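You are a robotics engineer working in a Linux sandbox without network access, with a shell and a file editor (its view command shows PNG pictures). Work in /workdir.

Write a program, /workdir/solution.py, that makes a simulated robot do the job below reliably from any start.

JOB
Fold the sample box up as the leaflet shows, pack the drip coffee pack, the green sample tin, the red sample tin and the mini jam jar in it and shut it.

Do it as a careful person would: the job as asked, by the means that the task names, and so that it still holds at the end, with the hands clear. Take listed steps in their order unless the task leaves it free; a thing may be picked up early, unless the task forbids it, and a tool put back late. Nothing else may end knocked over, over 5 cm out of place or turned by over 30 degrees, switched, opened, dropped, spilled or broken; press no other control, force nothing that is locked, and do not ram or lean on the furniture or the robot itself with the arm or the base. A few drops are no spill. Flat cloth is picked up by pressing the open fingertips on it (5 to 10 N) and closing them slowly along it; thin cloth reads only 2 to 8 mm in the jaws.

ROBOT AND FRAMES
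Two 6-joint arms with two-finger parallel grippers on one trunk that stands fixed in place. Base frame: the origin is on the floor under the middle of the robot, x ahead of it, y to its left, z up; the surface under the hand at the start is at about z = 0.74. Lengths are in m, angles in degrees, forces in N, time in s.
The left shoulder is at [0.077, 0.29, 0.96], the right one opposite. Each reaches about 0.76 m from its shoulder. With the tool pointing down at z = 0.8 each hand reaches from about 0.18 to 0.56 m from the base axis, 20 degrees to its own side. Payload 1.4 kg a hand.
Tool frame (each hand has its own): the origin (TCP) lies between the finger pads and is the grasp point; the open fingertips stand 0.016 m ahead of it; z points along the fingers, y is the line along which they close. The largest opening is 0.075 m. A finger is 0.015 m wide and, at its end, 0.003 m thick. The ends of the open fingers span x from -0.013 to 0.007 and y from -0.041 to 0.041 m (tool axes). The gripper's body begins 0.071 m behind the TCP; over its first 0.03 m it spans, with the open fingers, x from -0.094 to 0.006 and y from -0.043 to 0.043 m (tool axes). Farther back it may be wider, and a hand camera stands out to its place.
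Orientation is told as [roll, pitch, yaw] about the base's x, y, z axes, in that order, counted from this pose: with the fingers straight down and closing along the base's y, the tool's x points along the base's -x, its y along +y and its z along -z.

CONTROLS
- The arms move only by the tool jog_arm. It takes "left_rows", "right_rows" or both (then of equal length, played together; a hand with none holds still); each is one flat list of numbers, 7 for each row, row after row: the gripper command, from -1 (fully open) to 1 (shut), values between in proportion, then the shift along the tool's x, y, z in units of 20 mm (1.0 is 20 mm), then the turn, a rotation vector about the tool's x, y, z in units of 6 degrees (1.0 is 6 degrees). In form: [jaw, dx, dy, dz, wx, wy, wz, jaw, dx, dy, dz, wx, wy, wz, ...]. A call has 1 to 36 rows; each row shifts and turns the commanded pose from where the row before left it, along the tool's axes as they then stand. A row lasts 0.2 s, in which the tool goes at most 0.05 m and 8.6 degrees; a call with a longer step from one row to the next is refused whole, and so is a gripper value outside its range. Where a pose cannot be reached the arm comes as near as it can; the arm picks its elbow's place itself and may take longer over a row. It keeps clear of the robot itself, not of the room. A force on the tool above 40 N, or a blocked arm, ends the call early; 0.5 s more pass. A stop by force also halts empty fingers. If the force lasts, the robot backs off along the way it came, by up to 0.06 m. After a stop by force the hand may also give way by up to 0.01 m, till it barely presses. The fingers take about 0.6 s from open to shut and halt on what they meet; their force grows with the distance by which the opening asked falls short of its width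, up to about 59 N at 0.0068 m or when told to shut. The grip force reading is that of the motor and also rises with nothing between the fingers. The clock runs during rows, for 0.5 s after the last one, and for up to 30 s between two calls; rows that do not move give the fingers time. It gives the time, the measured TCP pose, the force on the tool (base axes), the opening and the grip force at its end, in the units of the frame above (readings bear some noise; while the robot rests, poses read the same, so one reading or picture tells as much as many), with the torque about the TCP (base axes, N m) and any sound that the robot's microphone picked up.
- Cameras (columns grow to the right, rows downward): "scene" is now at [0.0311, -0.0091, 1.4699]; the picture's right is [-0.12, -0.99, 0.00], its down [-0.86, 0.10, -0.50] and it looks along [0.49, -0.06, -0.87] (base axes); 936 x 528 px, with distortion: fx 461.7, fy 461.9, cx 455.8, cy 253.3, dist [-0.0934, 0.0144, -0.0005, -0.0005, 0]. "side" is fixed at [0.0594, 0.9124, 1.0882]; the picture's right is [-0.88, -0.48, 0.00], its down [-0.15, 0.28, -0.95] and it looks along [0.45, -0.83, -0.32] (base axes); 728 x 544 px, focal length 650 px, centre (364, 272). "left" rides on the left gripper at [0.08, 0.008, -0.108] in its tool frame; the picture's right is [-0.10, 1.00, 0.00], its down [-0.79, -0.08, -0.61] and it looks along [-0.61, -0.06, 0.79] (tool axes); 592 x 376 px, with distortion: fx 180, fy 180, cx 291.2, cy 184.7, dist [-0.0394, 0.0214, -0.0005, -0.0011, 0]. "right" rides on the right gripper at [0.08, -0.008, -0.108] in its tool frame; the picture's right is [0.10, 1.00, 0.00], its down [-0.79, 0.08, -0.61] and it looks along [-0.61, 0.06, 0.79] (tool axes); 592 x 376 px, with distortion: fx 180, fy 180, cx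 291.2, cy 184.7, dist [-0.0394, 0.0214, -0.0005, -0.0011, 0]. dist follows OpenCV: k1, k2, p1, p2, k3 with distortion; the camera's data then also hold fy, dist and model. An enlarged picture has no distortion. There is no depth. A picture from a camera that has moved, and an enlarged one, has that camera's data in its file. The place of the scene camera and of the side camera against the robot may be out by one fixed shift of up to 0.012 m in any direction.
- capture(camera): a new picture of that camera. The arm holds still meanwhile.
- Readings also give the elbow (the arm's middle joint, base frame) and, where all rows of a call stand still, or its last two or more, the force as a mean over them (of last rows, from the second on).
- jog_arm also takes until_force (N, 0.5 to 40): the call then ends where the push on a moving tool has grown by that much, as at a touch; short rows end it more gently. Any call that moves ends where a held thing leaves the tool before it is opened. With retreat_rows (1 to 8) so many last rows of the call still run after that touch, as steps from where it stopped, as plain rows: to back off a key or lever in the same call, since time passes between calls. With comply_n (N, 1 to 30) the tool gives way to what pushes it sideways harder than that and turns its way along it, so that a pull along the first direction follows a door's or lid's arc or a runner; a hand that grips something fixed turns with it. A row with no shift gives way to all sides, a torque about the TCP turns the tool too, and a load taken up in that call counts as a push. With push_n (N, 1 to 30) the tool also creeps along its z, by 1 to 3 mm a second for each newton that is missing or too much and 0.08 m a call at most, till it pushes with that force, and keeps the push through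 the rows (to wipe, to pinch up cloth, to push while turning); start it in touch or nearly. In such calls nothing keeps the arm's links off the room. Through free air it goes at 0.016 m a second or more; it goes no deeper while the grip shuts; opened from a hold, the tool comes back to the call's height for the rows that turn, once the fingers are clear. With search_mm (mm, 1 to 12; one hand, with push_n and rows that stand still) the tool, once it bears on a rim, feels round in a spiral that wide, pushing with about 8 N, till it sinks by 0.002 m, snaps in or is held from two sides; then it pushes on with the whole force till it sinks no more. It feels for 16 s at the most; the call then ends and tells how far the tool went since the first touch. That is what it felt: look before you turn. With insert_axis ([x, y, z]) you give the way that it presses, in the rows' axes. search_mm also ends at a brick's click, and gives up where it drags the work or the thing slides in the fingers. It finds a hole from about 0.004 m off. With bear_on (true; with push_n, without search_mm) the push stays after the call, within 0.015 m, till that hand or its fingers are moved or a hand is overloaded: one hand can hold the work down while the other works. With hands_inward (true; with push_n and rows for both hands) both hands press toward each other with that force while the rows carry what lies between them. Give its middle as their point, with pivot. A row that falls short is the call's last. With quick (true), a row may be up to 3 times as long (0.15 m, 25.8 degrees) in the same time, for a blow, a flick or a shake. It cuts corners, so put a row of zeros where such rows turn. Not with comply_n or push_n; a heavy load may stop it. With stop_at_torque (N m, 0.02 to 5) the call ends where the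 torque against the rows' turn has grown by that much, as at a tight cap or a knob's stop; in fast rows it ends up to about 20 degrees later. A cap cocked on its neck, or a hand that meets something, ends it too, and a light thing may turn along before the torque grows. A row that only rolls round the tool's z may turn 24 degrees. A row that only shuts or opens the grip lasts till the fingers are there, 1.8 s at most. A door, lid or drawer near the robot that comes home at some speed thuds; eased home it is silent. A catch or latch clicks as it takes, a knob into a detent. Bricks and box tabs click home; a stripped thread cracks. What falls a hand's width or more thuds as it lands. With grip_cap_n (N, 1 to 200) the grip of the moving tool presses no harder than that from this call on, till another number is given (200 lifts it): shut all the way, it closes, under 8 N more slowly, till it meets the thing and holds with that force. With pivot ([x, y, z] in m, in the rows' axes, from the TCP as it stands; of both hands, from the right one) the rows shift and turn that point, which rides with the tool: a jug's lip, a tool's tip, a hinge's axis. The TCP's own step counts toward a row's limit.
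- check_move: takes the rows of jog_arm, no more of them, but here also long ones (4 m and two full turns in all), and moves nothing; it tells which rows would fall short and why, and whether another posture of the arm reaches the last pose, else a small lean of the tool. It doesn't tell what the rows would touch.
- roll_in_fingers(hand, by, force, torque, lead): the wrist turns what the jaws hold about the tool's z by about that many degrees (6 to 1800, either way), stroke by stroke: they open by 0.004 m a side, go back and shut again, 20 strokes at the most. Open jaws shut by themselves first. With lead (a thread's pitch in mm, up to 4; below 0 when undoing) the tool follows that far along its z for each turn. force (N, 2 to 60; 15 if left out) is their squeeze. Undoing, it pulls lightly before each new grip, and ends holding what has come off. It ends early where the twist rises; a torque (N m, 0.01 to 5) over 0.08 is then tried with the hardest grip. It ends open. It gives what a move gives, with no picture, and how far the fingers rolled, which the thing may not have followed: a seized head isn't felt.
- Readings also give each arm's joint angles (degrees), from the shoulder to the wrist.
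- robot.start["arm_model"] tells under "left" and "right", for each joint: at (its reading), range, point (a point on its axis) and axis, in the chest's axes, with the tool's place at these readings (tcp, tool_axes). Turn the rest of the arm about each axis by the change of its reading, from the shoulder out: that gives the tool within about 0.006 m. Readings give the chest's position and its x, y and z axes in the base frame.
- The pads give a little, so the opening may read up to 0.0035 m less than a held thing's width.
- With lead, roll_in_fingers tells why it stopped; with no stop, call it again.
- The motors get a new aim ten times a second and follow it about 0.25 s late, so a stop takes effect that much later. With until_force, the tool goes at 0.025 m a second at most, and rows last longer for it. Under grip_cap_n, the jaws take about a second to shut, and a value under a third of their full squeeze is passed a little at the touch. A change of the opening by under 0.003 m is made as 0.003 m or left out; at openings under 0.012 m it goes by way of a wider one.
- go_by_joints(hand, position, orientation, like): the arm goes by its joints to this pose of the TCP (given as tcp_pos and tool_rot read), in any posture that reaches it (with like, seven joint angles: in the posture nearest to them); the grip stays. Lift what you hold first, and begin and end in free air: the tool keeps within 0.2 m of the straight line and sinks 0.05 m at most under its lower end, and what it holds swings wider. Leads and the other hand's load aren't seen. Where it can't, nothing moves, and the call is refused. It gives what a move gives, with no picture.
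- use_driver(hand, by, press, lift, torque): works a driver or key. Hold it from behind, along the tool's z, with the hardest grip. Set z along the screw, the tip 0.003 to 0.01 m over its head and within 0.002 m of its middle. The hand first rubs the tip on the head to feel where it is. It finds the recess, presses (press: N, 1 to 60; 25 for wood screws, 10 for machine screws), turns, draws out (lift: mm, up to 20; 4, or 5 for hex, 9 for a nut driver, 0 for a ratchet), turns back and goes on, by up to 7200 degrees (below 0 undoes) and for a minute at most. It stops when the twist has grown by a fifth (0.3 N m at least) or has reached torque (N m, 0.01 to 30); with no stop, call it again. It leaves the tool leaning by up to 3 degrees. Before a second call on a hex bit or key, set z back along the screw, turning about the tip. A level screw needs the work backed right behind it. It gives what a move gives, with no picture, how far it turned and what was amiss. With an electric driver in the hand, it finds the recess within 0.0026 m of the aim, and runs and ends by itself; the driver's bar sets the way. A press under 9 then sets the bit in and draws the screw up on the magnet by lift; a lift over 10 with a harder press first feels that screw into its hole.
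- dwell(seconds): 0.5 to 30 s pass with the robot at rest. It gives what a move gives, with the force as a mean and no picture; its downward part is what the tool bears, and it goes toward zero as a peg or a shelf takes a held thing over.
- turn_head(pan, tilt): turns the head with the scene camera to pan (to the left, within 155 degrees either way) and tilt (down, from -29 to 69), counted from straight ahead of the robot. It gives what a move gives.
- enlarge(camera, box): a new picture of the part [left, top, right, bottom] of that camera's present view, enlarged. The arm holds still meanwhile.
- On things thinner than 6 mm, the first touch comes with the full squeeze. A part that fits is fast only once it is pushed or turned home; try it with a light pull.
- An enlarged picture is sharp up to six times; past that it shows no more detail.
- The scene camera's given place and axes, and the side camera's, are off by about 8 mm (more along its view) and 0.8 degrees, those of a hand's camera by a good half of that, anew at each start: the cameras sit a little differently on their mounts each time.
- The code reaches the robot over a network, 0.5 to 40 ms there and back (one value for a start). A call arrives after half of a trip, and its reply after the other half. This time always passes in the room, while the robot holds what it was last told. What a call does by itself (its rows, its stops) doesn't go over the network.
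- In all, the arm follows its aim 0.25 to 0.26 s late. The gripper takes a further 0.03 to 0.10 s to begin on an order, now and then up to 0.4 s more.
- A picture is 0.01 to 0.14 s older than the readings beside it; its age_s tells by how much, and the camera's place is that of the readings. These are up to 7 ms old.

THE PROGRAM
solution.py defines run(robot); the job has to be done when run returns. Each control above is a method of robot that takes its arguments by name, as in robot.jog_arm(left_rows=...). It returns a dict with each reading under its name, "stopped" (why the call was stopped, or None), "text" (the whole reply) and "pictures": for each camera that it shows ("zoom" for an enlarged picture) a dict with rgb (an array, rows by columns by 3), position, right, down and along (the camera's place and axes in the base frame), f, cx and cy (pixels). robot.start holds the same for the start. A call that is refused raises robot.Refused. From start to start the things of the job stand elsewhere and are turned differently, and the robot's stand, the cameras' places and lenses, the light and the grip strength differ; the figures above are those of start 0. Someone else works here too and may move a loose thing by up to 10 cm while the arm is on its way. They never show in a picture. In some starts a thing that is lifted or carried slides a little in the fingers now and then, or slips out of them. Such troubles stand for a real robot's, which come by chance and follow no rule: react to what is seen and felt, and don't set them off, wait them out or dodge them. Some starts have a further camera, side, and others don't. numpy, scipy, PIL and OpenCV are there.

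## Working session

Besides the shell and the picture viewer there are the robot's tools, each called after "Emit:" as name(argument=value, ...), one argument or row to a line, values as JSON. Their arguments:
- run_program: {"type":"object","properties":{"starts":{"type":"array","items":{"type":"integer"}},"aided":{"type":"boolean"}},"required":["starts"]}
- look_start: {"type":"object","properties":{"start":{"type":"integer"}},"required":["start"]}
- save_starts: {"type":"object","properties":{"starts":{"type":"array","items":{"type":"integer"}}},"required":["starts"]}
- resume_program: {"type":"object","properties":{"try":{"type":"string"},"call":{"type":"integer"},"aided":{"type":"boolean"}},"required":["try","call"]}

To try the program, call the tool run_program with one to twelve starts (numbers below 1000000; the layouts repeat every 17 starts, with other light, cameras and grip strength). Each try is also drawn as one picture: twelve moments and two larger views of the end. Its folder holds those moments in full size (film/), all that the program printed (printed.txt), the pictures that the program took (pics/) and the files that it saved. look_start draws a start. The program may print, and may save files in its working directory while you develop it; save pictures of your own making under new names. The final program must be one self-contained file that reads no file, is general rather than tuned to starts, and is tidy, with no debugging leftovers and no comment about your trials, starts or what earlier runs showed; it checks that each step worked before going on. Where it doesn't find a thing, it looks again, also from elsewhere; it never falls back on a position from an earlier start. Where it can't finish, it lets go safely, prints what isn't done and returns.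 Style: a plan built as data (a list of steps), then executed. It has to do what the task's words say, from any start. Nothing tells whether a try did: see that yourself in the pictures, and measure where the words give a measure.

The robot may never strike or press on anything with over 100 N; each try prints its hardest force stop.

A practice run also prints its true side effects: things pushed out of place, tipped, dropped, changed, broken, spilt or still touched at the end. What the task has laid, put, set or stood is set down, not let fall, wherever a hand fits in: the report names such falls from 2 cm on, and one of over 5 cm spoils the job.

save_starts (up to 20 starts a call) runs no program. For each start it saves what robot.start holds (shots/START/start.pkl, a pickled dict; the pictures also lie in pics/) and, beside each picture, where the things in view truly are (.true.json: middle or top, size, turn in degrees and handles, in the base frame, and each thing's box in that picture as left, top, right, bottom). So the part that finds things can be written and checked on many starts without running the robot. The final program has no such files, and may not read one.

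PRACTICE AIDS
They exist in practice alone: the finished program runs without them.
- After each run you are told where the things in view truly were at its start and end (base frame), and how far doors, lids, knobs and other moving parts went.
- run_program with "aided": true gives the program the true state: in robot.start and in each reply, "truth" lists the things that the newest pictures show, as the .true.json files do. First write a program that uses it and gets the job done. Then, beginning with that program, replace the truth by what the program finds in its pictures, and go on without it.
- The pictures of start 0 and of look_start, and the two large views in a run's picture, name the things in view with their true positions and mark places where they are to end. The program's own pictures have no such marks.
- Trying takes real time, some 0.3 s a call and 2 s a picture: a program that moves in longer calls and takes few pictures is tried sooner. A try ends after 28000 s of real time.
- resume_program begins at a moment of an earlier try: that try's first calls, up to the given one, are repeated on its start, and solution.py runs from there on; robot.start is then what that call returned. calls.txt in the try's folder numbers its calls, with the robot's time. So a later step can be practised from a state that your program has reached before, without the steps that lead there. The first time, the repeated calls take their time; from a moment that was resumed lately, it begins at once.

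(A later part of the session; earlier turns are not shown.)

Emit:
run_program(
  starts=[51,52,54,55,56,57,58,60,61,62,70,87],
  aided=true,
)

```text
start 51: the program ran to its end; ended at 1133 s after 866 calls; force stops 2, the hardest at 40 N; side effects: none; picture: runs/151_start51/film.png
truly, at the start (base frame, m): sample box middle [0.388, 0.19, 0.741], turned 11.0 degrees; drip coffee pack middle [0.442, -0.24, 0.754], turned 178.0 degrees; sample box inside top [0.388, 0.192, 0.743], turned 11.0 degrees; sample tin middle [0.529, -0.028, 0.754], turned 130.0 degrees; sample tin middle [0.666, -0.145, 0.754], turned -112.0 degrees; mini jam jar middle [0.455, -0.121, 0.757], turned -110.0 degrees; sample box left side middle [0.279, 0.17, 0.741], turned to 0.0 degrees (shut 90.0, open 0.0); sample box front wall middle [0.408, 0.088, 0.741], turned to -0.0 degrees (shut 90.0, open 0.0); sample box back wall middle [0.369, 0.293, 0.741], turned to -0.0 degrees (shut 90.0, open 0.0); sample box left front ear middle [0.298, 0.067, 0.741], turned to -0.0 degrees (shut 90.0, open 0.0); sample box wall top middle [0.413, 0.06, 0.741], turned to -0.0 degrees (shut 90.0, open 0.0); sample box left back ear middle [0.26, 0.272, 0.741], turned to 0.0 degrees (shut 90.0, open 0.0); sample box right side middle [0.498, 0.211, 0.741], turned to 0.0 degrees (shut 90.0, open 0.0); sample box inner wall middle [0.418, 0.033, 0.741], turned to 0.0 degrees (shut 90.0, open 0.0); sample box right front ear middle [0.517, 0.108, 0.741], turned to -0.0 degrees (shut 90.0, open 0.0); sample box right back ear middle [0.479, 0.313, 0.741], turned to 0.0 degrees (shut 90.0, open 0.0)
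truly, at the end (base frame, m): sample box middle [0.385, 0.062, 0.741], turned -15.0 degrees; drip coffee pack middle [0.361, 0.101, 0.757], turned 165.0 degrees; sample box inside top [0.385, 0.064, 0.743], turned -15.0 degrees; sample tin middle [0.343, 0.044, 0.758], turned 175.0 degrees; sample tin middle [0.41, 0.028, 0.758], turned -97.0 degrees; mini jam jar middle [0.432, 0.089, 0.76], turned -65.0 degrees; sample box left back ear middle [0.347, 0.149, 0.767], turned to 92.4 degrees (shut 90.0, open 0.0); sample box back wall middle [0.405, 0.139, 0.767], turned to 89.8 degrees (shut 90.0, open 0.0); sample box left lid wing middle [0.305, 0.086, 0.769], turned to 87.9 degrees (shut 90.0, open 0.0); sample box left side middle [0.301, 0.084, 0.767], turned to 89.6 degrees (shut 90.0, open 0.0)
truly, parts that move: sample box left side turns from 90 (shut) to 0 (open) degrees: 0 at the start, 0 to 131.6 on the way, 89.6 at the end; sample box front wall turns from 90 (shut) to 0 (open) degrees: -0 at the start, -0 to 92 on the way, 89.5 at the end; sample box back wall turns from 90 (shut) to 0 (open) degrees: -0 at the start, -0.5 to 90.7 on the way, 89.8 at the end; sample box left front ear turns from 90 (shut) to 0 (open) degrees: -0 at the start, -0 to 128.2 on the way, 89.6 at the end; sample box wall top turns from 90 (shut) to 0 (open) degrees: -0 at the start, -0.1 to 97.5 on the way, 79.4 at the end; sample box left back ear turns from 90 (shut) to 0 (open) degrees: 0 at the start, 0 to 163.4 on the way, 92.4 at the end; sample box right side turns from 90 (shut) to 0 (open) degrees: 0 at the start, 0 to 132.5 on the way, 89.7 at the end; sample box inner wall turns from 90 (shut) to 0 (open) degrees: 0 at the start, -0.4 to 112 on the way, 99.6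 at the end

start 52: the program ran to its end; ended at 1028 s after 781 calls; force stops 3, the hardest at 40 N; side effects: none; picture: runs/151_start52/film.png
truly, at the start (base frame, m): sample box middle [0.365, 0.077, 0.741], turned 9.0 degrees; drip coffee pack middle [0.269, -0.268, 0.754], turned -153.0 degrees; sample box inside top [0.365, 0.079, 0.743], turned 9.0 degrees; sample tin middle [0.543, -0.178, 0.754], turned -13.0 degrees; sample tin middle [0.379, -0.226, 0.754], turned 1.0 degrees; mini jam jar middle [0.284, -0.163, 0.757], turned 156.0 degrees; sample box left side middle [0.255, 0.06, 0.741], turned to 0.0 degrees (shut 90.0, open 0.0); sample box back wall middle [0.349, 0.18, 0.741], turned to -0.0 degrees (shut 90.0, open 0.0); sample box front wall middle [0.381, -0.026, 0.741], turned to -0.0 degrees (shut 90.0, open 0.0); sample box left back ear middle [0.239, 0.163, 0.741], turned to 0.0 degrees (shut 90.0, open 0.0); sample box left front ear middle [0.271, -0.044, 0.741], turned to -0.0 degrees (shut 90.0, open 0.0); sample box wall top middle [0.385, -0.054, 0.741], turned to -0.0 degrees (shut 90.0, open 0.0); sample box right side middle [0.475, 0.094, 0.741], turned to 0.0 degrees (shut 90.0, open 0.0); sample box inner wall middle [0.389, -0.082, 0.741], turned to 0.0 degrees (shut 90.0, open 0.0); sample box right back ear middle [0.459, 0.197, 0.741], turned to 0.0 degrees (shut 90.0, open 0.0); sample box right front ear middle [0.491, -0.01, 0.741], turned to -0.0 degrees (shut 90.0, open 0.0)
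truly, at the end (base frame, m): sample box middle [0.369, 0.039, 0.741], turned -6.0 degrees; drip coffee pack middle [0.339, 0.072, 0.757], turned 174.0 degrees; sample box inside top [0.369, 0.04, 0.743], turned -6.0 degrees; sample tin middle [0.331, 0.017, 0.758], turned -3.0 degrees; sample tin middle [0.401, 0.01, 0.758], turned 11.0 degrees; mini jam jar middle [0.412, 0.072, 0.76], turned -144.0 degrees; sample box left back ear middle [0.318, 0.119, 0.767], turned to 91.6 degrees (shut 90.0, open 0.0); sample box back wall middle [0.377, 0.118, 0.767], turned to 87.8 degrees (shut 90.0, open 0.0)
truly, parts that move: sample box left side turns from 90 (shut) to 0 (open) degrees: 0 at the start, 0 to 134.3 on the way, 89.5 at the end; sample box back wall turns from 90 (shut) to 0 (open) degrees: -0 at the start, -1.8 to 90.6 on the way, 87.8 at the end; sample box front wall turns from 90 (shut) to 0 (open) degrees: -0 at the start, -0.1 to 93.2 on the way, 89.5 at the end; sample box left back ear turns from 90 (shut) to 0 (open) degrees: 0 at the start, -0.2 to 160.4 on the way, 91.6 at the end; sample box left front ear turns from 90 (shut) to 0 (open) degrees: -0 at the start, -0.2 to 130.2 on the way, 89.6 at the end; sample box wall top turns from 90 (shut) to 0 (open) degrees: -0 at the start, -0.1 to 97.5 on the way, 80 at the end; sample box right side turns from 90 (shut) to 0 (open) degrees: 0 at the start, 0 to 130.4 on the way, 89.1 at the end; sample box inner wall turns from 90 (shut) to 0 (open) degrees: 0 at the start, -0.7 to 111 on the way, 99.2 at the end

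start 54: the program ran to its end; ended at 1013 s after 768 calls; force stops 3, the hardest at 40 N; side effects: none; picture: runs/151_start54/film.png
truly, at the start (base frame, m): sample box middle [0.406, 0.128, 0.741], turned 39.0 degrees; drip coffee pack middle [0.535, -0.156, 0.754], turned 20.0 degrees; sample box inside top [0.405, 0.13, 0.743], turned 39.0 degrees; sample tin middle [0.346, -0.12, 0.754], turned -13.0 degrees; sample tin middle [0.267, -0.307, 0.754], turned 89.0 degrees; mini jam jar middle [0.428, -0.258, 0.757], turned -130.0 degrees; sample box left side middle [0.319, 0.059, 0.741], turned to 0.0 degrees (shut 90.0, open 0.0); sample box left back ear middle [0.254, 0.14, 0.741], turned to 0.0 degrees (shut 90.0, open 0.0); sample box left front ear middle [0.385, -0.023, 0.741], turned to -0.0 degrees (shut 90.0, open 0.0); sample box back wall middle [0.341, 0.21, 0.741], turned to -0.0 degrees (shut 90.0, open 0.0); sample box front wall middle [0.471, 0.047, 0.741], turned to -0.0 degrees (shut 90.0, open 0.0); sample box wall top middle [0.489, 0.025, 0.741], turned to -0.0 degrees (shut 90.0, open 0.0); sample box left lid wing middle [0.198, 0.226, 0.741], turned to 0.0 degrees (shut 90.0, open 0.0); sample box inner wall middle [0.507, 0.003, 0.741], turned to 0.0 degrees (shut 90.0, open 0.0); sample box right side middle [0.493, 0.198, 0.741], turned to 0.0 degrees (shut 90.0, open 0.0); sample box lid middle [0.279, 0.287, 0.741], turned to 0.0 degrees (shut 90.0, open 0.0)
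truly, at the end (base frame, m): sample box middle [0.397, 0.052, 0.741], turned -12.0 degrees; drip coffee pack middle [0.373, 0.091, 0.757], turned -12.0 degrees; sample box inside top [0.397, 0.054, 0.743], turned -12.0 degrees; sample tin middle [0.358, 0.038, 0.758], turned 32.0 degrees; sample tin middle [0.424, 0.02, 0.758], turned 107.0 degrees; mini jam jar middle [0.444, 0.082, 0.76], turned -96.0 degrees; sample box left back ear middle [0.355, 0.138, 0.767], turned to 90.8 degrees (shut 90.0, open 0.0); sample box back wall middle [0.414, 0.13, 0.767], turned to 89.2 degrees (shut 90.0, open 0.0); sample box left lid wing middle [0.317, 0.073, 0.769], turned to 87.9 degrees (shut 90.0, open 0.0); sample box left side middle [0.312, 0.071, 0.767], turned to 89.6 degrees (shut 90.0, open 0.0)
truly, parts that move: sample box left side turns from 90 (shut) to 0 (open) degrees: 0 at the start, 0 to 137.6 on the way, 89.6 at the end; sample box left back ear turns from 90 (shut) to 0 (open) degrees: 0 at the start, -6.3 to 160.1 on the way, 90.8 at the end; sample box left front ear turns from 90 (shut) to 0 (open) degrees: -0 at the start, -6.3 to 133.6 on the way, 89.6 at the end; sample box back wall turns from 90 (shut) to 0 (open) degrees: -0 at the start, -0.9 to 90.6 on the way, 89.2 at the end; sample box front wall turns from 90 (shut) to 0 (open) degrees: -0 at the start, -0 to 92.2 on the way, 89.5 at the end; sample box wall top turns from 90 (shut) to 0 (open) degrees: -0 at the start, -0.1 to 98.3 on the way, 80.4 at the end; sample box left lid wing turns from 90 (shut) to 0 (open) degrees: 0 at the start, 0 to 150.7 on the way, 87.9 at the end; sample box inner wall turns from 90 (shut) to 0 (open) degrees: 0 at the start, -1 to 109.2 on the way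, 98.7 at the end

start 55: the program ran to its end; ended at 1082 s after 837 calls; force stops 1, the hardest at 40 N; side effects: none; picture: runs/151_start55/film.png
truly, at the start (base frame, m): sample box middle [0.436, 0.275, 0.741], turned -3.0 degrees; drip coffee pack middle [0.329, -0.187, 0.754], turned -93.0 degrees; sample box inside top [0.436, 0.277, 0.743], turned -3.0 degrees; sample tin middle [0.542, -0.016, 0.754], turned 124.0 degrees; sample tin middle [0.418, -0.19, 0.754], turned 106.0 degrees; mini jam jar middle [0.386, -0.043, 0.757], turned 43.0 degrees; sample box left front ear middle [0.32, 0.176, 0.741], turned to -0.0 degrees (shut 90.0, open 0.0); sample box front wall middle [0.431, 0.171, 0.741], turned to -0.0 degrees (shut 90.0, open 0.0); sample box wall top middle [0.43, 0.143, 0.741], turned to -0.0 degrees (shut 90.0, open 0.0); sample box left side middle [0.325, 0.281, 0.741], turned to 0.0 degrees (shut 90.0, open 0.0); sample box inner wall middle [0.428, 0.115, 0.741], turned to 0.0 degrees (shut 90.0, open 0.0); sample box right front ear middle [0.542, 0.165, 0.741], turned to -0.0 degrees (shut 90.0, open 0.0); sample box left back ear middle [0.33, 0.385, 0.741], turned to 0.0 degrees (shut 90.0, open 0.0); sample box right side middle [0.548, 0.27, 0.741], turned to 0.0 degrees (shut 90.0, open 0.0); sample box back wall middle [0.441, 0.38, 0.741], turned to -0.0 degrees (shut 90.0, open 0.0); sample box right back ear middle [0.553, 0.374, 0.741], turned to 0.0 degrees (shut 90.0, open 0.0)
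truly, at the end (base frame, m): sample box middle [0.393, 0.071, 0.741], turned -16.0 degrees; drip coffee pack middle [0.371, 0.111, 0.757], turned 164.0 degrees; sample box inside top [0.393, 0.072, 0.743], turned -16.0 degrees; sample tin middle [0.35, 0.054, 0.758], turned 172.0 degrees; sample tin middle [0.417, 0.035, 0.758], turned 150.0 degrees; mini jam jar middle [0.442, 0.093, 0.76], turned 72.0 degrees; sample box left back ear middle [0.356, 0.158, 0.767], turned to 92.8 degrees (shut 90.0, open 0.0); sample box back wall middle [0.414, 0.148, 0.767], turned to 87.6 degrees (shut 90.0, open 0.0); sample box left lid wing middle [0.314, 0.095, 0.779], turned to 89.7 degrees (shut 90.0, open 0.0); sample box left side middle [0.309, 0.094, 0.767], turned to 88.7 degrees (shut 90.0, open 0.0)
truly, parts that move: sample box left front ear turns from 90 (shut) to 0 (open) degrees: -0 at the start, -1.2 to 131.4 on the way, 89.6 at the end; sample box front wall turns from 90 (shut) to 0 (open) degrees: -0 at the start, -0.1 to 90.5 on the way, 89.5 at the end; sample box wall top turns from 90 (shut) to 0 (open) degrees: -0 at the start, -0.2 to 97.8 on the way, 79.3 at the end; sample box left side turns from 90 (shut) to 0 (open) degrees: 0 at the start, 0 to 134.9 on the way, 88.7 at the end; sample box inner wall turns from 90 (shut) to 0 (open) degrees: 0 at the start, -0.5 to 109.8 on the way, 99.7 at the end; sample box right front ear turns from 90 (shut) to 0 (open) degrees: -0 at the start, -3.5 to 132.5 on the way, 89.6 at the end; sample box left back ear turns from 90 (shut) to 0 (open) degrees: 0 at the start, -1.2 to 160.8 on the way, 92.8 at the end; sample box right side turns from 90 (shut) to 0 (open) degrees: 0 at the start, 0 to 136.2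 on the way, 89.3 at the end

start 56: the program ran to its end; ended at 967 s after 718 calls; force stops 4, the hardest at 40 N; side effects: none; picture: runs/151_start56/film.png
truly, at the start (base frame, m): sample box middle [0.428, 0.017, 0.741], turned -19.0 degrees; drip coffee pack middle [0.536, -0.227, 0.754], turned -85.0 degrees; sample box inside top [0.428, 0.018, 0.743], turned -19.0 degrees; sample tin middle [0.306, -0.239, 0.754], turned 66.0 degrees; sample tin middle [0.651, -0.175, 0.754], turned -82.0 degrees; mini jam jar middle [0.404, -0.294, 0.757], turned -66.0 degrees; sample box left front ear middle [0.288, -0.046, 0.741], turned to -0.0 degrees (shut 90.0, open 0.0); sample box left side middle [0.323, 0.053, 0.741], turned to 0.0 degrees (shut 90.0, open 0.0); sample box front wall middle [0.393, -0.082, 0.741], turned to -0.0 degrees (shut 90.0, open 0.0); sample box wall top middle [0.384, -0.109, 0.741], turned to -0.0 degrees (shut 90.0, open 0.0); sample box left back ear middle [0.357, 0.151, 0.741], turned to 0.0 degrees (shut 90.0, open 0.0); sample box inner wall middle [0.375, -0.135, 0.741], turned to -0.0 degrees (shut 90.0, open 0.0); sample box back wall middle [0.462, 0.115, 0.741], turned to -0.0 degrees (shut 90.0, open 0.0); sample box right front ear middle [0.498, -0.119, 0.741], turned to -0.0 degrees (shut 90.0, open 0.0); sample box right side middle [0.533, -0.02, 0.741], turned to 0.0 degrees (shut 90.0, open 0.0); sample box left lid wing middle [0.401, 0.245, 0.741], turned to 0.0 degrees (shut 90.0, open 0.0)
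truly, at the end (base frame, m): sample box middle [0.384, 0.065, 0.741], turned -12.0 degrees; drip coffee pack middle [0.361, 0.102, 0.757], turned 168.0 degrees; sample box inside top [0.384, 0.067, 0.743], turned -12.0 degrees; sample tin middle [0.344, 0.05, 0.758], turned 98.0 degrees; sample tin middle [0.413, 0.032, 0.758], turned -36.0 degrees; mini jam jar middle [0.404, -0.294, 0.757], turned -66.0 degrees; sample box left lid wing middle [0.346, 0.284, 0.761], turned to 87.9 degrees (shut 90.0, open 0.0); sample box lid flap middle [0.444, 0.345, 0.76], turned to 62.9 degrees (shut 90.0, open 0.0); sample box lid middle [0.426, 0.264, 0.742], turned to -0.0 degrees (shut 90.0, open 0.0); sample box right lid wing middle [0.508, 0.25, 0.761], turned to 86.1 degrees (shut 90.0, open 0.0); sample box left back ear middle [0.342, 0.152, 0.767], turned to 89.7 degrees (shut 90.0, open 0.0); sample box back wall middle [0.406, 0.167, 0.741], turned to 0.0 degrees (shut 90.0, open 0.0); sample box left side middle [0.299, 0.083, 0.767], turned to 88.8 degrees (shut 90.0, open 0.0); sample box right back ear middle [0.457, 0.125, 0.767], turned to 93.8 degrees (shut 90.0, open 0.0)
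truly, parts that move: sample box left front ear turns from 90 (shut) to 0 (open) degrees: -0 at the start, -0.2 to 128.1 on the way, 89.6 at the end; sample box left side turns from 90 (shut) to 0 (open) degrees: 0 at the start, 0 to 134.2 on the way, 88.8 at the end; sample box front wall turns from 90 (shut) to 0 (open) degrees: -0 at the start, -0 to 92 on the way, 89.5 at the end; sample box wall top turns from 90 (shut) to 0 (open) degrees: -0 at the start, -0.1 to 98 on the way, 80.8 at the end; sample box left back ear turns from 90 (shut) to 0 (open) degrees: 0 at the start, -0.2 to 164.1 on the way, 89.7 at the end; sample box inner wall turns from 90 (shut) to 0 (open) degrees: -0 at the start, -1.4 to 110.7 on the way, 98.3 at the end; sample box back wall turns from 90 (shut) to 0 (open) degrees: -0 at the start, -1.5 to 2.1 on the way, 0 at the end; sample box right front ear turns from 90 (shut) to 0 (open) degrees: -0 at the start, -5.6 to 133.9 on the way, 89.6 at the end

start 57: the program ran to its end; ended at 1120 s after 840 calls; force stops 2, the hardest at 40 N; side effects: none; picture: runs/151_start57/film.png
truly, at the start (base frame, m): sample box middle [0.422, 0.237, 0.741], turned 14.0 degrees; drip coffee pack middle [0.328, -0.214, 0.754], turned -99.0 degrees; sample box inside top [0.422, 0.238, 0.743], turned 14.0 degrees; sample tin middle [0.421, -0.146, 0.754], turned 11.0 degrees; sample tin middle [0.265, -0.031, 0.754], turned 13.0 degrees; mini jam jar middle [0.555, 0.018, 0.757], turned 12.0 degrees; sample box left side middle [0.314, 0.21, 0.741], turned to 0.0 degrees (shut 90.0, open 0.0); sample box left front ear middle [0.339, 0.108, 0.741], turned to -0.0 degrees (shut 90.0, open 0.0); sample box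 left back ear middle [0.29, 0.311, 0.741], turned to 0.0 degrees (shut 90.0, open 0.0); sample box front wall middle [0.447, 0.135, 0.741], turned to -0.0 degrees (shut 90.0, open 0.0); sample box back wall middle [0.398, 0.338, 0.741], turned to -0.0 degrees (shut 90.0, open 0.0); sample box wall top middle [0.453, 0.108, 0.741], turned to -0.0 degrees (shut 90.0, open 0.0); sample box inner wall middle [0.46, 0.081, 0.741], turned to -0.0 degrees (shut 90.0, open 0.0); sample box right side middle [0.531, 0.263, 0.741], turned to 0.0 degrees (shut 90.0, open 0.0); sample box right front ear middle [0.555, 0.161, 0.741], turned to -0.0 degrees (shut 90.0, open 0.0); sample box left lid wing middle [0.275, 0.414, 0.741], turned to 0.0 degrees (shut 90.0, open 0.0)
truly, at the end (base frame, m): sample box middle [0.379, 0.049, 0.741], turned -14.0 degrees; drip coffee pack middle [0.355, 0.09, 0.757], turned 165.0 degrees; sample box inside top [0.38, 0.05, 0.743], turned -14.0 degrees; sample tin middle [0.337, 0.03, 0.758], turned 12.0 degrees; sample tin middle [0.406, 0.015, 0.758], turned 45.0 degrees; mini jam jar middle [0.427, 0.072, 0.76], turned 43.0 degrees; sample box left back ear middle [0.341, 0.136, 0.767], turned to 91.1 degrees (shut 90.0, open 0.0); sample box back wall middle [0.399, 0.125, 0.767], turned to 89.3 degrees (shut 90.0, open 0.0); sample box left lid wing middle [0.3, 0.072, 0.769], turned to 87.9 degrees (shut 90.0, open 0.0); sample box left side middle [0.295, 0.07, 0.767], turned to 89.6 degrees (shut 90.0, open 0.0); sample box right back ear middle [0.455, 0.105, 0.767], turned to 93.8 degrees (shut 90.0, open 0.0)
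truly, parts that move: sample box left side turns from 90 (shut) to 0 (open) degrees: 0 at the start, 0 to 134.2 on the way, 89.6 at the end; sample box left front ear turns from 90 (shut) to 0 (open) degrees: -0 at the start, -1.3 to 128.1 on the way, 89.6 at the end; sample box left back ear turns from 90 (shut) to 0 (open) degrees: 0 at the start, -1.3 to 159.5 on the way, 91.1 at the end; sample box front wall turns from 90 (shut) to 0 (open) degrees: -0 at the start, -0 to 91.6 on the way, 89.5 at the end; sample box back wall turns from 90 (shut) to 0 (open) degrees: -0 at the start, -0.3 to 90.6 on the way, 89.3 at the end; sample box wall top turns from 90 (shut) to 0 (open) degrees: -0 at the start, -0.1 to 98 on the way, 82.6 at the end; sample box inner wall turns from 90 (shut) to 0 (open) degrees: -0 at the start, -1.2 to 111.4 on the way, 96.5 at the end; sample box right side turns from 90 (shut) to 0 (open) degrees: 0 at the start, 0 to 135.6 on the way, 89.8 at the end

start 58: the program ran to its end; ended at 1040 s after 790 calls; force stops 1, the hardest at 40 N; side effects: none; picture: runs/151_start58/film.png
truly, at the start (base frame, m): sample box middle [0.464, 0.292, 0.741], turned -2.0 degrees; drip coffee pack middle [0.442, -0.17, 0.754], turned 165.0 degrees; sample box inside top [0.465, 0.294, 0.743], turned -2.0 degrees; sample tin middle [0.531, -0.031, 0.754], turned 179.0 degrees; sample tin middle [0.407, -0.069, 0.754], turned 104.0 degrees; mini jam jar middle [0.531, 0.048, 0.757], turned -122.0 degrees; sample box left front ear middle [0.349, 0.192, 0.741], turned to -0.0 degrees (shut 90.0, open 0.0); sample box left side middle [0.353, 0.297, 0.741], turned to 0.0 degrees (shut 90.0, open 0.0); sample box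 wall top middle [0.459, 0.159, 0.741], turned to -0.0 degrees (shut 90.0, open 0.0); sample box front wall middle [0.46, 0.188, 0.741], turned to -0.0 degrees (shut 90.0, open 0.0); sample box inner wall middle [0.458, 0.132, 0.741], turned to 0.0 degrees (shut 90.0, open 0.0); sample box left back ear middle [0.357, 0.4, 0.741], turned to 0.0 degrees (shut 90.0, open 0.0); sample box back wall middle [0.469, 0.396, 0.741], turned to -0.0 degrees (shut 90.0, open 0.0); sample box right front ear middle [0.571, 0.182, 0.741], turned to -0.0 degrees (shut 90.0, open 0.0); sample box right side middle [0.576, 0.287, 0.741], turned to 0.0 degrees (shut 90.0, open 0.0); sample box left lid wing middle [0.372, 0.503, 0.741], turned to 0.0 degrees (shut 90.0, open 0.0)
truly, at the end (base frame, m): sample box middle [0.381, 0.071, 0.741], turned -13.0 degrees; drip coffee pack middle [0.355, 0.111, 0.757], turned 166.0 degrees; sample box inside top [0.382, 0.072, 0.743], turned -13.0 degrees; sample tin middle [0.339, 0.052, 0.758], turned -179.0 degrees; sample tin middle [0.407, 0.039, 0.758], turned 152.0 degrees; mini jam jar middle [0.427, 0.091, 0.76], turned -74.0 degrees; sample box left back ear middle [0.341, 0.156, 0.767], turned to 93.6 degrees (shut 90.0, open 0.0); sample box back wall middle [0.399, 0.147, 0.767], turned to 90.6 degrees (shut 90.0, open 0.0); sample box left lid wing middle [0.301, 0.092, 0.769], turned to 87.9 degrees (shut 90.0, open 0.0); sample box left side middle [0.297, 0.09, 0.767], turned to 89.6 degrees (shut 90.0, open 0.0)
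truly, parts that move: sample box left front ear turns from 90 (shut) to 0 (open) degrees: -0 at the start, -3.2 to 129.2 on the way, 89.6 at the end; sample box left side turns from 90 (shut) to 0 (open) degrees: 0 at the start, 0 to 136.1 on the way, 89.6 at the end; sample box wall top turns from 90 (shut) to 0 (open) degrees: -0 at the start, -0.2 to 98.3 on the way, 81.1 at the end; sample box front wall turns from 90 (shut) to 0 (open) degrees: -0 at the start, -0 to 91.9 on the way, 89.5 at the end; sample box inner wall turns from 90 (shut) to 0 (open) degrees: 0 at the start, -0.3 to 110.3 on the way, 98 at the end; sample box left back ear turns from 90 (shut) to 0 (open) degrees: 0 at the start, -3.2 to 162.8 on the way, 93.6 at the end; sample box back wall turns from 90 (shut) to 0 (open) degrees: -0 at the start, -1.8 to 90.7 on the way, 90.6 at the end; sample box right front ear turns from 90 (shut) to 0 (open) degrees: -0 at the start, -1.4 to 131 on the way, 89.6 at the end

start 60: the program ran to its end; ended at 1210 s after 922 calls; force stops 2, the hardest at 40 N; side effects: none; picture: runs/151_start60/film.png
truly, at the start (base frame, m): sample box middle [0.491, 0.194, 0.741], turned 43.0 degrees; drip coffee pack middle [0.311, -0.097, 0.754], turned 128.0 degrees; sample box inside top [0.49, 0.195, 0.743], turned 43.0 degrees; sample tin middle [0.364, 0.023, 0.754], turned -44.0 degrees; sample tin middle [0.572, -0.14, 0.754], turned 83.0 degrees; mini jam jar middle [0.447, -0.096, 0.757], turned 97.0 degrees; sample box left back ear middle [0.339, 0.193, 0.741], turned to 0.0 degrees (shut 90.0, open 0.0); sample box left side middle [0.41, 0.118, 0.741], turned to -0.0 degrees (shut 90.0, open 0.0); sample box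 left lid wing middle [0.276, 0.275, 0.741], turned to 0.0 degrees (shut 90.0, open 0.0); sample box back wall middle [0.42, 0.27, 0.741], turned to -0.0 degrees (shut 90.0, open 0.0); sample box left front ear middle [0.482, 0.041, 0.741], turned to -0.0 degrees (shut 90.0, open 0.0); sample box lid middle [0.352, 0.342, 0.741], turned to 0.0 degrees (shut 90.0, open 0.0); sample box front wall middle [0.562, 0.118, 0.741], turned to -0.0 degrees (shut 90.0, open 0.0); sample box wall top middle [0.582, 0.097, 0.741], turned to -0.0 degrees (shut 90.0, open 0.0); sample box lid flap middle [0.287, 0.411, 0.741], turned to 0.0 degrees (shut 90.0, open 0.0); sample box right back ear middle [0.501, 0.346, 0.741], turned to 0.0 degrees (shut 90.0, open 0.0)
truly, at the end (base frame, m): sample box middle [0.392, 0.065, 0.741], turned -14.0 degrees; drip coffee pack middle [0.368, 0.103, 0.757], turned 165.0 degrees; sample box inside top [0.392, 0.066, 0.743], turned -14.0 degrees; sample tin middle [0.35, 0.049, 0.758], turned 1.0 degrees; sample tin middle [0.416, 0.031, 0.758], turned 98.0 degrees; mini jam jar middle [0.44, 0.095, 0.76], turned 141.0 degrees; sample box left back ear middle [0.353, 0.152, 0.767], turned to 91.1 degrees (shut 90.0, open 0.0); sample box back wall middle [0.411, 0.142, 0.767], turned to 87.8 degrees (shut 90.0, open 0.0); sample box left lid wing middle [0.313, 0.089, 0.769], turned to 88.1 degrees (shut 90.0, open 0.0); sample box left side middle [0.308, 0.086, 0.767], turned to 89.7 degrees (shut 90.0, open 0.0); sample box right back ear middle [0.467, 0.123, 0.767], turned to 91.1 degrees (shut 90.0, open 0.0)
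truly, parts that move: sample box left back ear turns from 90 (shut) to 0 (open) degrees: 0 at the start, -1.7 to 163.8 on the way, 91.1 at the end; sample box left side turns from 90 (shut) to 0 (open) degrees: -0 at the start, -0 to 135.2 on the way, 89.7 at the end; sample box left lid wing turns from 90 (shut) to 0 (open) degrees: 0 at the start, 0 to 149.3 on the way, 88.1 at the end; sample box back wall turns from 90 (shut) to 0 (open) degrees: -0 at the start, -2 to 90.7 on the way, 87.8 at the end; sample box left front ear turns from 90 (shut) to 0 (open) degrees: -0 at the start, -1.7 to 129.2 on the way, 89.6 at the end; sample box lid turns from 90 (shut) to 0 (open) degrees: 0 at the start, -0.2 to 94.7 on the way, 94.7 at the end; sample box front wall turns from 90 (shut) to 0 (open) degrees: -0 at the start, -0.1 to 94.3 on the way, 89.5 at the end; sample box wall top turns from 90 (shut) to 0 (open) degrees: -0 at the start, -0.1 to 92.2 on the way, 81.7 at the end

start 61: the program ran to its end; ended at 1033 s after 780 calls; force stops 4, the hardest at 40 N; side effects: none; picture: runs/151_start61/film.png
truly, at the start (base frame, m): sample box middle [0.375, 0.133, 0.741], turned -17.0 degrees; drip coffee pack middle [0.326, -0.266, 0.754], turned -36.0 degrees; sample box inside top [0.375, 0.135, 0.743], turned -17.0 degrees; sample tin middle [0.546, -0.169, 0.754], turned 74.0 degrees; sample tin middle [0.47, -0.285, 0.754], turned 63.0 degrees; mini jam jar middle [0.33, -0.143, 0.757], turned 97.0 degrees; sample box left front ear middle [0.238, 0.065, 0.741], turned to -0.0 degrees (shut 90.0, open 0.0); sample box front wall middle [0.345, 0.033, 0.741], turned to -0.0 degrees (shut 90.0, open 0.0); sample box wall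 top middle [0.337, 0.006, 0.741], turned to -0.0 degrees (shut 90.0, open 0.0); sample box inner wall middle [0.329, -0.02, 0.741], turned to 0.0 degrees (shut 90.0, open 0.0); sample box left side middle [0.268, 0.165, 0.741], turned to 0.0 degrees (shut 90.0, open 0.0); sample box right front ear middle [0.451, 0.001, 0.741], turned to -0.0 degrees (shut 90.0, open 0.0); sample box left back ear middle [0.298, 0.265, 0.741], turned to 0.0 degrees (shut 90.0, open 0.0); sample box right side middle [0.482, 0.101, 0.741], turned to 0.0 degrees (shut 90.0, open 0.0); sample box back wall middle [0.404, 0.233, 0.741], turned to -0.0 degrees (shut 90.0, open 0.0); sample box right back ear middle [0.511, 0.201, 0.741], turned to 0.0 degrees (shut 90.0, open 0.0)
truly, at the end (base frame, m): sample box middle [0.379, 0.058, 0.741], turned -15.0 degrees; drip coffee pack middle [0.358, 0.096, 0.757], turned -15.0 degrees; sample box inside top [0.38, 0.06, 0.743], turned -15.0 degrees; sample tin middle [0.339, 0.045, 0.758], turned 75.0 degrees; sample tin middle [0.405, 0.023, 0.758], turned 108.0 degrees; mini jam jar middle [0.428, 0.085, 0.76], turned 142.0 degrees; sample box left back ear middle [0.341, 0.145, 0.767], turned to 91.7 degrees (shut 90.0, open 0.0); sample box back wall middle [0.399, 0.134, 0.767], turned to 90.5 degrees (shut 90.0, open 0.0); sample box left lid wing middle [0.3, 0.081, 0.769], turned to 87.9 degrees (shut 90.0, open 0.0); sample box left side middle [0.295, 0.08, 0.767], turned to 89.6 degrees (shut 90.0, open 0.0)
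truly, parts that move: sample box left front ear turns from 90 (shut) to 0 (open) degrees: -0 at the start, -1.3 to 128.9 on the way, 89.6 at the end; sample box front wall turns from 90 (shut) to 0 (open) degrees: -0 at the start, -0.1 to 92.2 on the way, 89.5 at the end; sample box wall top turns from 90 (shut) to 0 (open) degrees: -0 at the start, -0.1 to 97.3 on the way, 80.6 at the end; sample box inner wall turns from 90 (shut) to 0 (open) degrees: 0 at the start, -0.3 to 110 on the way, 98.5 at the end; sample box left side turns from 90 (shut) to 0 (open) degrees: 0 at the start, 0 to 134.9 on the way, 89.6 at the end; sample box right front ear turns from 90 (shut) to 0 (open) degrees: -0 at the start, -0 to 130.6 on the way, 89.6 at the end; sample box left back ear turns from 90 (shut) to 0 (open) degrees: 0 at the start, -1.3 to 159.8 on the way, 91.7 at the end; sample box right side turns from 90 (shut) to 0 (open) degrees: 0 at the start, 0 to 131.2 on the way, 89.3 at the end

start 62: the program ran to its end; ended at 1148 s after 879 calls; force stops 6, the hardest at 40 N; side effects: none; picture: runs/151_start62/film.png
truly, at the start (base frame, m): sample box middle [0.374, 0.197, 0.741], turned -3.0 degrees; drip coffee pack middle [0.463, -0.042, 0.754], turned 95.0 degrees; sample box inside top [0.374, 0.198, 0.743], turned -3.0 degrees; sample tin middle [0.578, -0.033, 0.754], turned 36.0 degrees; sample tin middle [0.507, -0.136, 0.754], turned 152.0 degrees; mini jam jar middle [0.286, -0.149, 0.757], turned 130.0 degrees; sample box inner wall middle [0.365, 0.036, 0.741], turned to -0.0 degrees (shut 90.0, open 0.0); sample box left front ear middle [0.257, 0.098, 0.741], turned to -0.0 degrees (shut 90.0, open 0.0); sample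 box front wall middle [0.368, 0.093, 0.741], turned to -0.0 degrees (shut 90.0, open 0.0); sample box left side middle [0.263, 0.203, 0.741], turned to 0.0 degrees (shut 90.0, open 0.0); sample box wall top middle [0.366, 0.064, 0.741], turned to -0.0 degrees (shut 90.0, open 0.0); sample box left back ear middle [0.269, 0.307, 0.741], turned to 0.0 degrees (shut 90.0, open 0.0); sample box back wall middle [0.38, 0.301, 0.741], turned to -0.0 degrees (shut 90.0, open 0.0); sample box right front ear middle [0.479, 0.085, 0.741], turned to -0.0 degrees (shut 90.0, open 0.0); sample box right side middle [0.486, 0.19, 0.741], turned to 0.0 degrees (shut 90.0, open 0.0); sample box right back ear middle [0.492, 0.294, 0.741], turned to 0.0 degrees (shut 90.0, open 0.0)
truly, at the end (base frame, m): sample box middle [0.388, 0.06, 0.741], turned -15.0 degrees; drip coffee pack middle [0.365, 0.1, 0.757], turned -15.0 degrees; sample box inside top [0.388, 0.062, 0.743], turned -15.0 degrees; sample tin middle [0.346, 0.047, 0.758], turned 35.0 degrees; sample tin middle [0.412, 0.027, 0.758], turned 152.0 degrees; mini jam jar middle [0.434, 0.086, 0.76], turned 174.0 degrees; sample box left back ear middle [0.351, 0.149, 0.767], turned to 89.5 degrees (shut 90.0, open 0.0); sample box back wall middle [0.408, 0.137, 0.767], turned to 88.9 degrees (shut 90.0, open 0.0); sample box left lid wing middle [0.309, 0.085, 0.769], turned to 89.3 degrees (shut 90.0, open 0.0); sample box left side middle [0.304, 0.083, 0.767], turned to 89.5 degrees (shut 90.0, open 0.0)
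truly, parts that move: sample box inner wall turns from 90 (shut) to 0 (open) degrees: -0 at the start, -1.2 to 111.4 on the way, 98.5 at the end; sample box left front ear turns from 90 (shut) to 0 (open) degrees: -0 at the start, -1.6 to 129.5 on the way, 89.6 at the end; sample box front wall turns from 90 (shut) to 0 (open) degrees: -0 at the start, -0.5 to 92.9 on the way, 89.5 at the end; sample box left side turns from 90 (shut) to 0 (open) degrees: 0 at the start, 0 to 135.1 on the way, 89.5 at the end; sample box wall top turns from 90 (shut) to 0 (open) degrees: -0 at the start, -0.1 to 97.4 on the way, 80.6 at the end; sample box left back ear turns from 90 (shut) to 0 (open) degrees: 0 at the start, -1.6 to 157.9 on the way, 89.5 at the end; sample box back wall turns from 90 (shut) to 0 (open) degrees: -0 at the start, -0.4 to 90.6 on the way, 88.9 at the end; sample box right front ear turns from 90 (shut) to 0 (open) degrees: -0 at the start, -0 to 127.8 on the way, 89.6 at the end

start 70: the program ran to its end; ended at 957 s after 802 calls; force stops 1, the hardest at 40 N; side effects: none; picture: runs/151_start70/film.png
truly, at the start (base frame, m): sample box middle [0.479, 0.123, 0.741], turned -27.0 degrees; drip coffee pack middle [0.489, -0.297, 0.754], turned 61.0 degrees; sample box inside top [0.48, 0.124, 0.743], turned -27.0 degrees; sample tin middle [0.624, -0.115, 0.754], turned -159.0 degrees; sample tin middle [0.361, -0.121, 0.754], turned 11.0 degrees; mini jam jar middle [0.397, -0.198, 0.757], turned 133.0 degrees; sample box left front ear middle [0.332, 0.081, 0.741], turned to -0.0 degrees (shut 90.0, open 0.0); sample box inner wall middle [0.405, -0.02, 0.741], turned to -0.0 degrees (shut 90.0, open 0.0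); sample box wall top middle [0.418, 0.005, 0.741], turned to -0.0 degrees (shut 90.0, open 0.0); sample box front wall middle [0.431, 0.03, 0.741], turned to -0.0 degrees (shut 90.0, open 0.0); sample box left side middle [0.38, 0.174, 0.741], turned to 0.0 degrees (shut 90.0, open 0.0); sample box right front ear middle [0.53, -0.022, 0.741], turned to -0.0 degrees (shut 90.0, open 0.0); sample box left back ear middle [0.428, 0.266, 0.741], turned to 0.0 degrees (shut 90.0, open 0.0); sample box right side middle [0.579, 0.071, 0.741], turned to 0.0 degrees (shut 90.0, open 0.0); sample box back wall middle [0.527, 0.215, 0.741], turned to -0.0 degrees (shut 90.0, open 0.0); sample box right back ear middle [0.626, 0.163, 0.741], turned to 0.0 degrees (shut 90.0, open 0.0)
truly, at the end (base frame, m): sample box middle [0.428, -0.027, 0.742], turned 82.0 degrees; drip coffee pack middle [0.489, -0.297, 0.754], turned 61.0 degrees; sample box inside top [0.426, -0.027, 0.744], turned 82.0 degrees; sample tin middle [0.548, -0.367, 0.755], turned -159.0 degrees; sample tin middle [0.353, -0.306, 0.755], turned 11.0 degrees; mini jam jar middle [0.398, -0.236, 0.757], turned 133.0 degrees; sample box right lid wing middle [0.237, 0.099, 0.752], turned to 37.3 degrees (shut 90.0, open 0.0); sample box left side middle [0.415, -0.113, 0.767], turned to 88.9 degrees (shut 90.0, open 0.0); sample box left lid wing middle [0.209, -0.097, 0.74], turned to 1.2 degrees (shut 90.0, open 0.0)
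truly, parts that move: sample box left front ear turns from 90 (shut) to 0 (open) degrees: -0 at the start, -1.3 to 127.9 on the way, 89.6 at the end; sample box inner wall turns from 90 (shut) to 0 (open) degrees: -0 at the start, -1.4 to 109.2 on the way, 96.5 at the end; sample box wall top turns from 90 (shut) to 0 (open) degrees: -0 at the start, -0.2 to 97.9 on the way, 82.6 at the end; sample box front wall turns from 90 (shut) to 0 (open) degrees: -0 at the start, -0.1 to 92.7 on the way, 89.5 at the end; sample box left side turns from 90 (shut) to 0 (open) degrees: 0 at the start, 0 to 134.9 on the way, 88.9 at the end; sample box right front ear turns from 90 (shut) to 0 (open) degrees: -0 at the start, -4.4 to 128.8 on the way, 89.6 at the end; sample box left back ear turns from 90 (shut) to 0 (open) degrees: 0 at the start, -1.3 to 159.4 on the way, 91.3 at the end; sample box right side turns from 90 (shut) to 0 (open) degrees: 0 at the start, 0 to 137.7 on the way, 91.5 at the end

start 87: the program ran to its end; ended at 1486 s after 1168 calls; force stops 3, the hardest at 40 N; side effects: none; picture: runs/151_start87/film.png
truly, at the start (base frame, m): sample box middle [0.479, 0.123, 0.741], turned -27.0 degrees; drip coffee pack middle [0.489, -0.297, 0.754], turned 61.0 degrees; sample box inside top [0.48, 0.124, 0.743], turned -27.0 degrees; sample tin middle [0.624, -0.115, 0.754], turned -159.0 degrees; sample tin middle [0.361, -0.121, 0.754], turned 11.0 degrees; mini jam jar middle [0.397, -0.198, 0.757], turned 133.0 degrees; sample box left front ear middle [0.332, 0.081, 0.741], turned to -0.0 degrees (shut 90.0, open 0.0); sample box wall top middle [0.418, 0.005, 0.741], turned to -0.0 degrees (shut 90.0, open 0.0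); sample box front wall middle [0.431, 0.03, 0.741], turned to -0.0 degrees (shut 90.0, open 0.0); sample box inner wall middle [0.405, -0.02, 0.741], turned to -0.0 degrees (shut 90.0, open 0.0); sample box left side middle [0.38, 0.174, 0.741], turned to 0.0 degrees (shut 90.0, open 0.0); sample box right front ear middle [0.53, -0.022, 0.741], turned to -0.0 degrees (shut 90.0, open 0.0); sample box left back ear middle [0.428, 0.266, 0.741], turned to 0.0 degrees (shut 90.0, open 0.0); sample box right side middle [0.579, 0.071, 0.741], turned to 0.0 degrees (shut 90.0, open 0.0); sample box back wall middle [0.527, 0.215, 0.741], turned to -0.0 degrees (shut 90.0, open 0.0); sample box right back ear middle [0.626, 0.163, 0.741], turned to 0.0 degrees (shut 90.0, open 0.0)
truly, at the end (base frame, m): sample box middle [0.365, 0.062, 0.741], turned -12.0 degrees; drip coffee pack middle [0.341, 0.099, 0.757], turned -11.0 degrees; sample box inside top [0.365, 0.063, 0.743], turned -12.0 degrees; sample tin middle [0.326, 0.046, 0.758], turned -156.0 degrees; sample tin middle [0.393, 0.028, 0.758], turned 28.0 degrees; mini jam jar middle [0.412, 0.092, 0.76], turned -179.0 degrees; sample box left back ear middle [0.323, 0.147, 0.767], turned to 92.0 degrees (shut 90.0, open 0.0); sample box back wall middle [0.382, 0.14, 0.767], turned to 87.8 degrees (shut 90.0, open 0.0); sample box left lid wing middle [0.286, 0.082, 0.771], turned to 92.6 degrees (shut 90.0, open 0.0); sample box left side middle [0.28, 0.08, 0.767], turned to 89.6 degrees (shut 90.0, open 0.0); sample box right back ear middle [0.438, 0.123, 0.766], turned to 92.1 degrees (shut 90.0, open 0.0)
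truly, parts that move: sample box left front ear turns from 90 (shut) to 0 (open) degrees: -0 at the start, -2.9 to 128 on the way, 89.6 at the end; sample box wall top turns from 90 (shut) to 0 (open) degrees: -0 at the start, -0.2 to 98.1 on the way, 79.8 at the end; sample box front wall turns from 90 (shut) to 0 (open) degrees: -0 at the start, -0.1 to 94.6 on the way, 89.6 at the end; sample box inner wall turns from 90 (shut) to 0 (open) degrees: -0 at the start, -1.4 to 111.7 on the way, 99.7 at the end; sample box left side turns from 90 (shut) to 0 (open) degrees: 0 at the start, -0.1 to 135.9 on the way, 89.6 at the end; sample box right front ear turns from 90 (shut) to 0 (open) degrees: -0 at the start, -0 to 128.6 on the way, 89.6 at the end; sample box left back ear turns from 90 (shut) to 0 (open) degrees: 0 at the start, -2.9 to 159 on the way, 92 at the end; sample box right side turns from 90 (shut) to 0 (open) degrees: 0 at the start, 0 to 131.7 on the way, 90.1 at the end
```

```bash
cd /workdir; cat dev/brief.sh; sh dev/brief.sh 151 | cut -c1-250
```

```text
# failures and long steps of the newest batch
n=${1:-$(ls /workdir/runs | tail -1 | cut -d_ -f1)}
python3 - $n <<'P'
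import glob,re,sys
for f in sorted(glob.glob(f'/workdir/runs/{sys.argv[1]}_*/log.txt')):
    L=open(f).read().split('\n'); st=[(int(l.split()[0]),int(l.split()[2])) for l in L if ' == ' in l]
    print('##',f.split('/')[-2],' '.join(f'{b}:{c[0]-a}' for (a,b),c in zip(st,st[1:]) if c[0]-a>70),'|',[l for l in L if ' == ' in l][-1].split('(')[0], [l for l in L if ' == ' in l][-1][-34:])
    for l in L:
        if 'FAILED ' in l and 'fit' not in l.split('FAILED')[0]: print('    ',l.split('] [0.')[0][:190])
P
## 151_start51 4:99 12:118 16:75 17:176 18:75 23:109 | 1133 == 24 end  100 B=90 Lid=93 Fl=87 LW=88 RW=89]
## 151_start52 4:84 12:156 17:108 23:105 | 1028 == 24 end  =99 B=88 Lid=93 Fl=86 LW=89 RW=89]
## 151_start54 8:73 12:170 17:127 23:107 | 1013 == 24 end  =99 B=89 Lid=93 Fl=87 LW=88 RW=89]
## 151_start55 4:94 6:99 12:105 17:104 18:95 23:116 | 1082 == 24 end  100 B=88 Lid=88 Fl=91 LW=90 RW=88]
## 151_start56 6:110 12:145 17:136 | 966 == 22 pack the jam jar   F=90 T=81 I=98 Fl=63 LW=88 RW=86]
     929 FAILED Trouble('the jam jar cannot be set aside') [('pack', 1787), ('set_aside', 1365)
     949 FAILED Trouble('the jam jar cannot be set aside') [('pack', 1787), ('set_aside', 1365)
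     967 FAILED Trouble('the jam jar cannot be set aside') [('pack', 1787), ('set_aside', 1365)
## 151_start57 4:88 6:75 8:72 12:147 17:130 18:76 23:107 | 1120 == 24 end  =96 B=89 Lid=93 Fl=87 LW=88 RW=88]
## 151_start58 4:93 6:100 12:137 17:111 23:109 | 1040 == 24 end  =98 B=91 Lid=92 Fl=88 LW=88 RW=88]
## 151_start60 4:91 6:89 12:206 17:148 23:127 | 1210 == 24 end  =98 B=88 Lid=95 Fl=85 LW=88 RW=89]
## 151_start61 6:72 12:164 17:123 23:108 | 1033 == 24 end  =98 B=90 Lid=92 Fl=88 LW=88 RW=88]
## 151_start62 4:92 6:74 12:161 17:178 23:124 | 1148 == 24 end  =98 B=89 Lid=94 Fl=86 LW=89 RW=89]
## 151_start70 4:75 6:152 12:111 16:111 17:145 | 936 == 17 fold the right wing up  RBe=94 F=90 T=83 I=96 Fl=63 RW=37]
     900 FAILED Trouble('the box is lost from sight') [('fold', 1459), ('bring_back', 1207), ('move_box', 1198), ('steer_box', 1180), ('watch', 1032)
     928 FAILED Trouble('the box is lost from sight') [('fold', 1455), ('watch', 1032)
     957 FAILED Trouble('the box is lost from sight') [('fold', 1455), ('watch', 1032)
## 151_start87 6:273 12:186 16:77 17:199 18:145 23:107 | 1486 == 24 end  100 B=88 Lid=93 Fl=86 LW=93 RW=88]
     405 FAILED Trouble('the right wall does not stay up') [('fold', 1463)
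```

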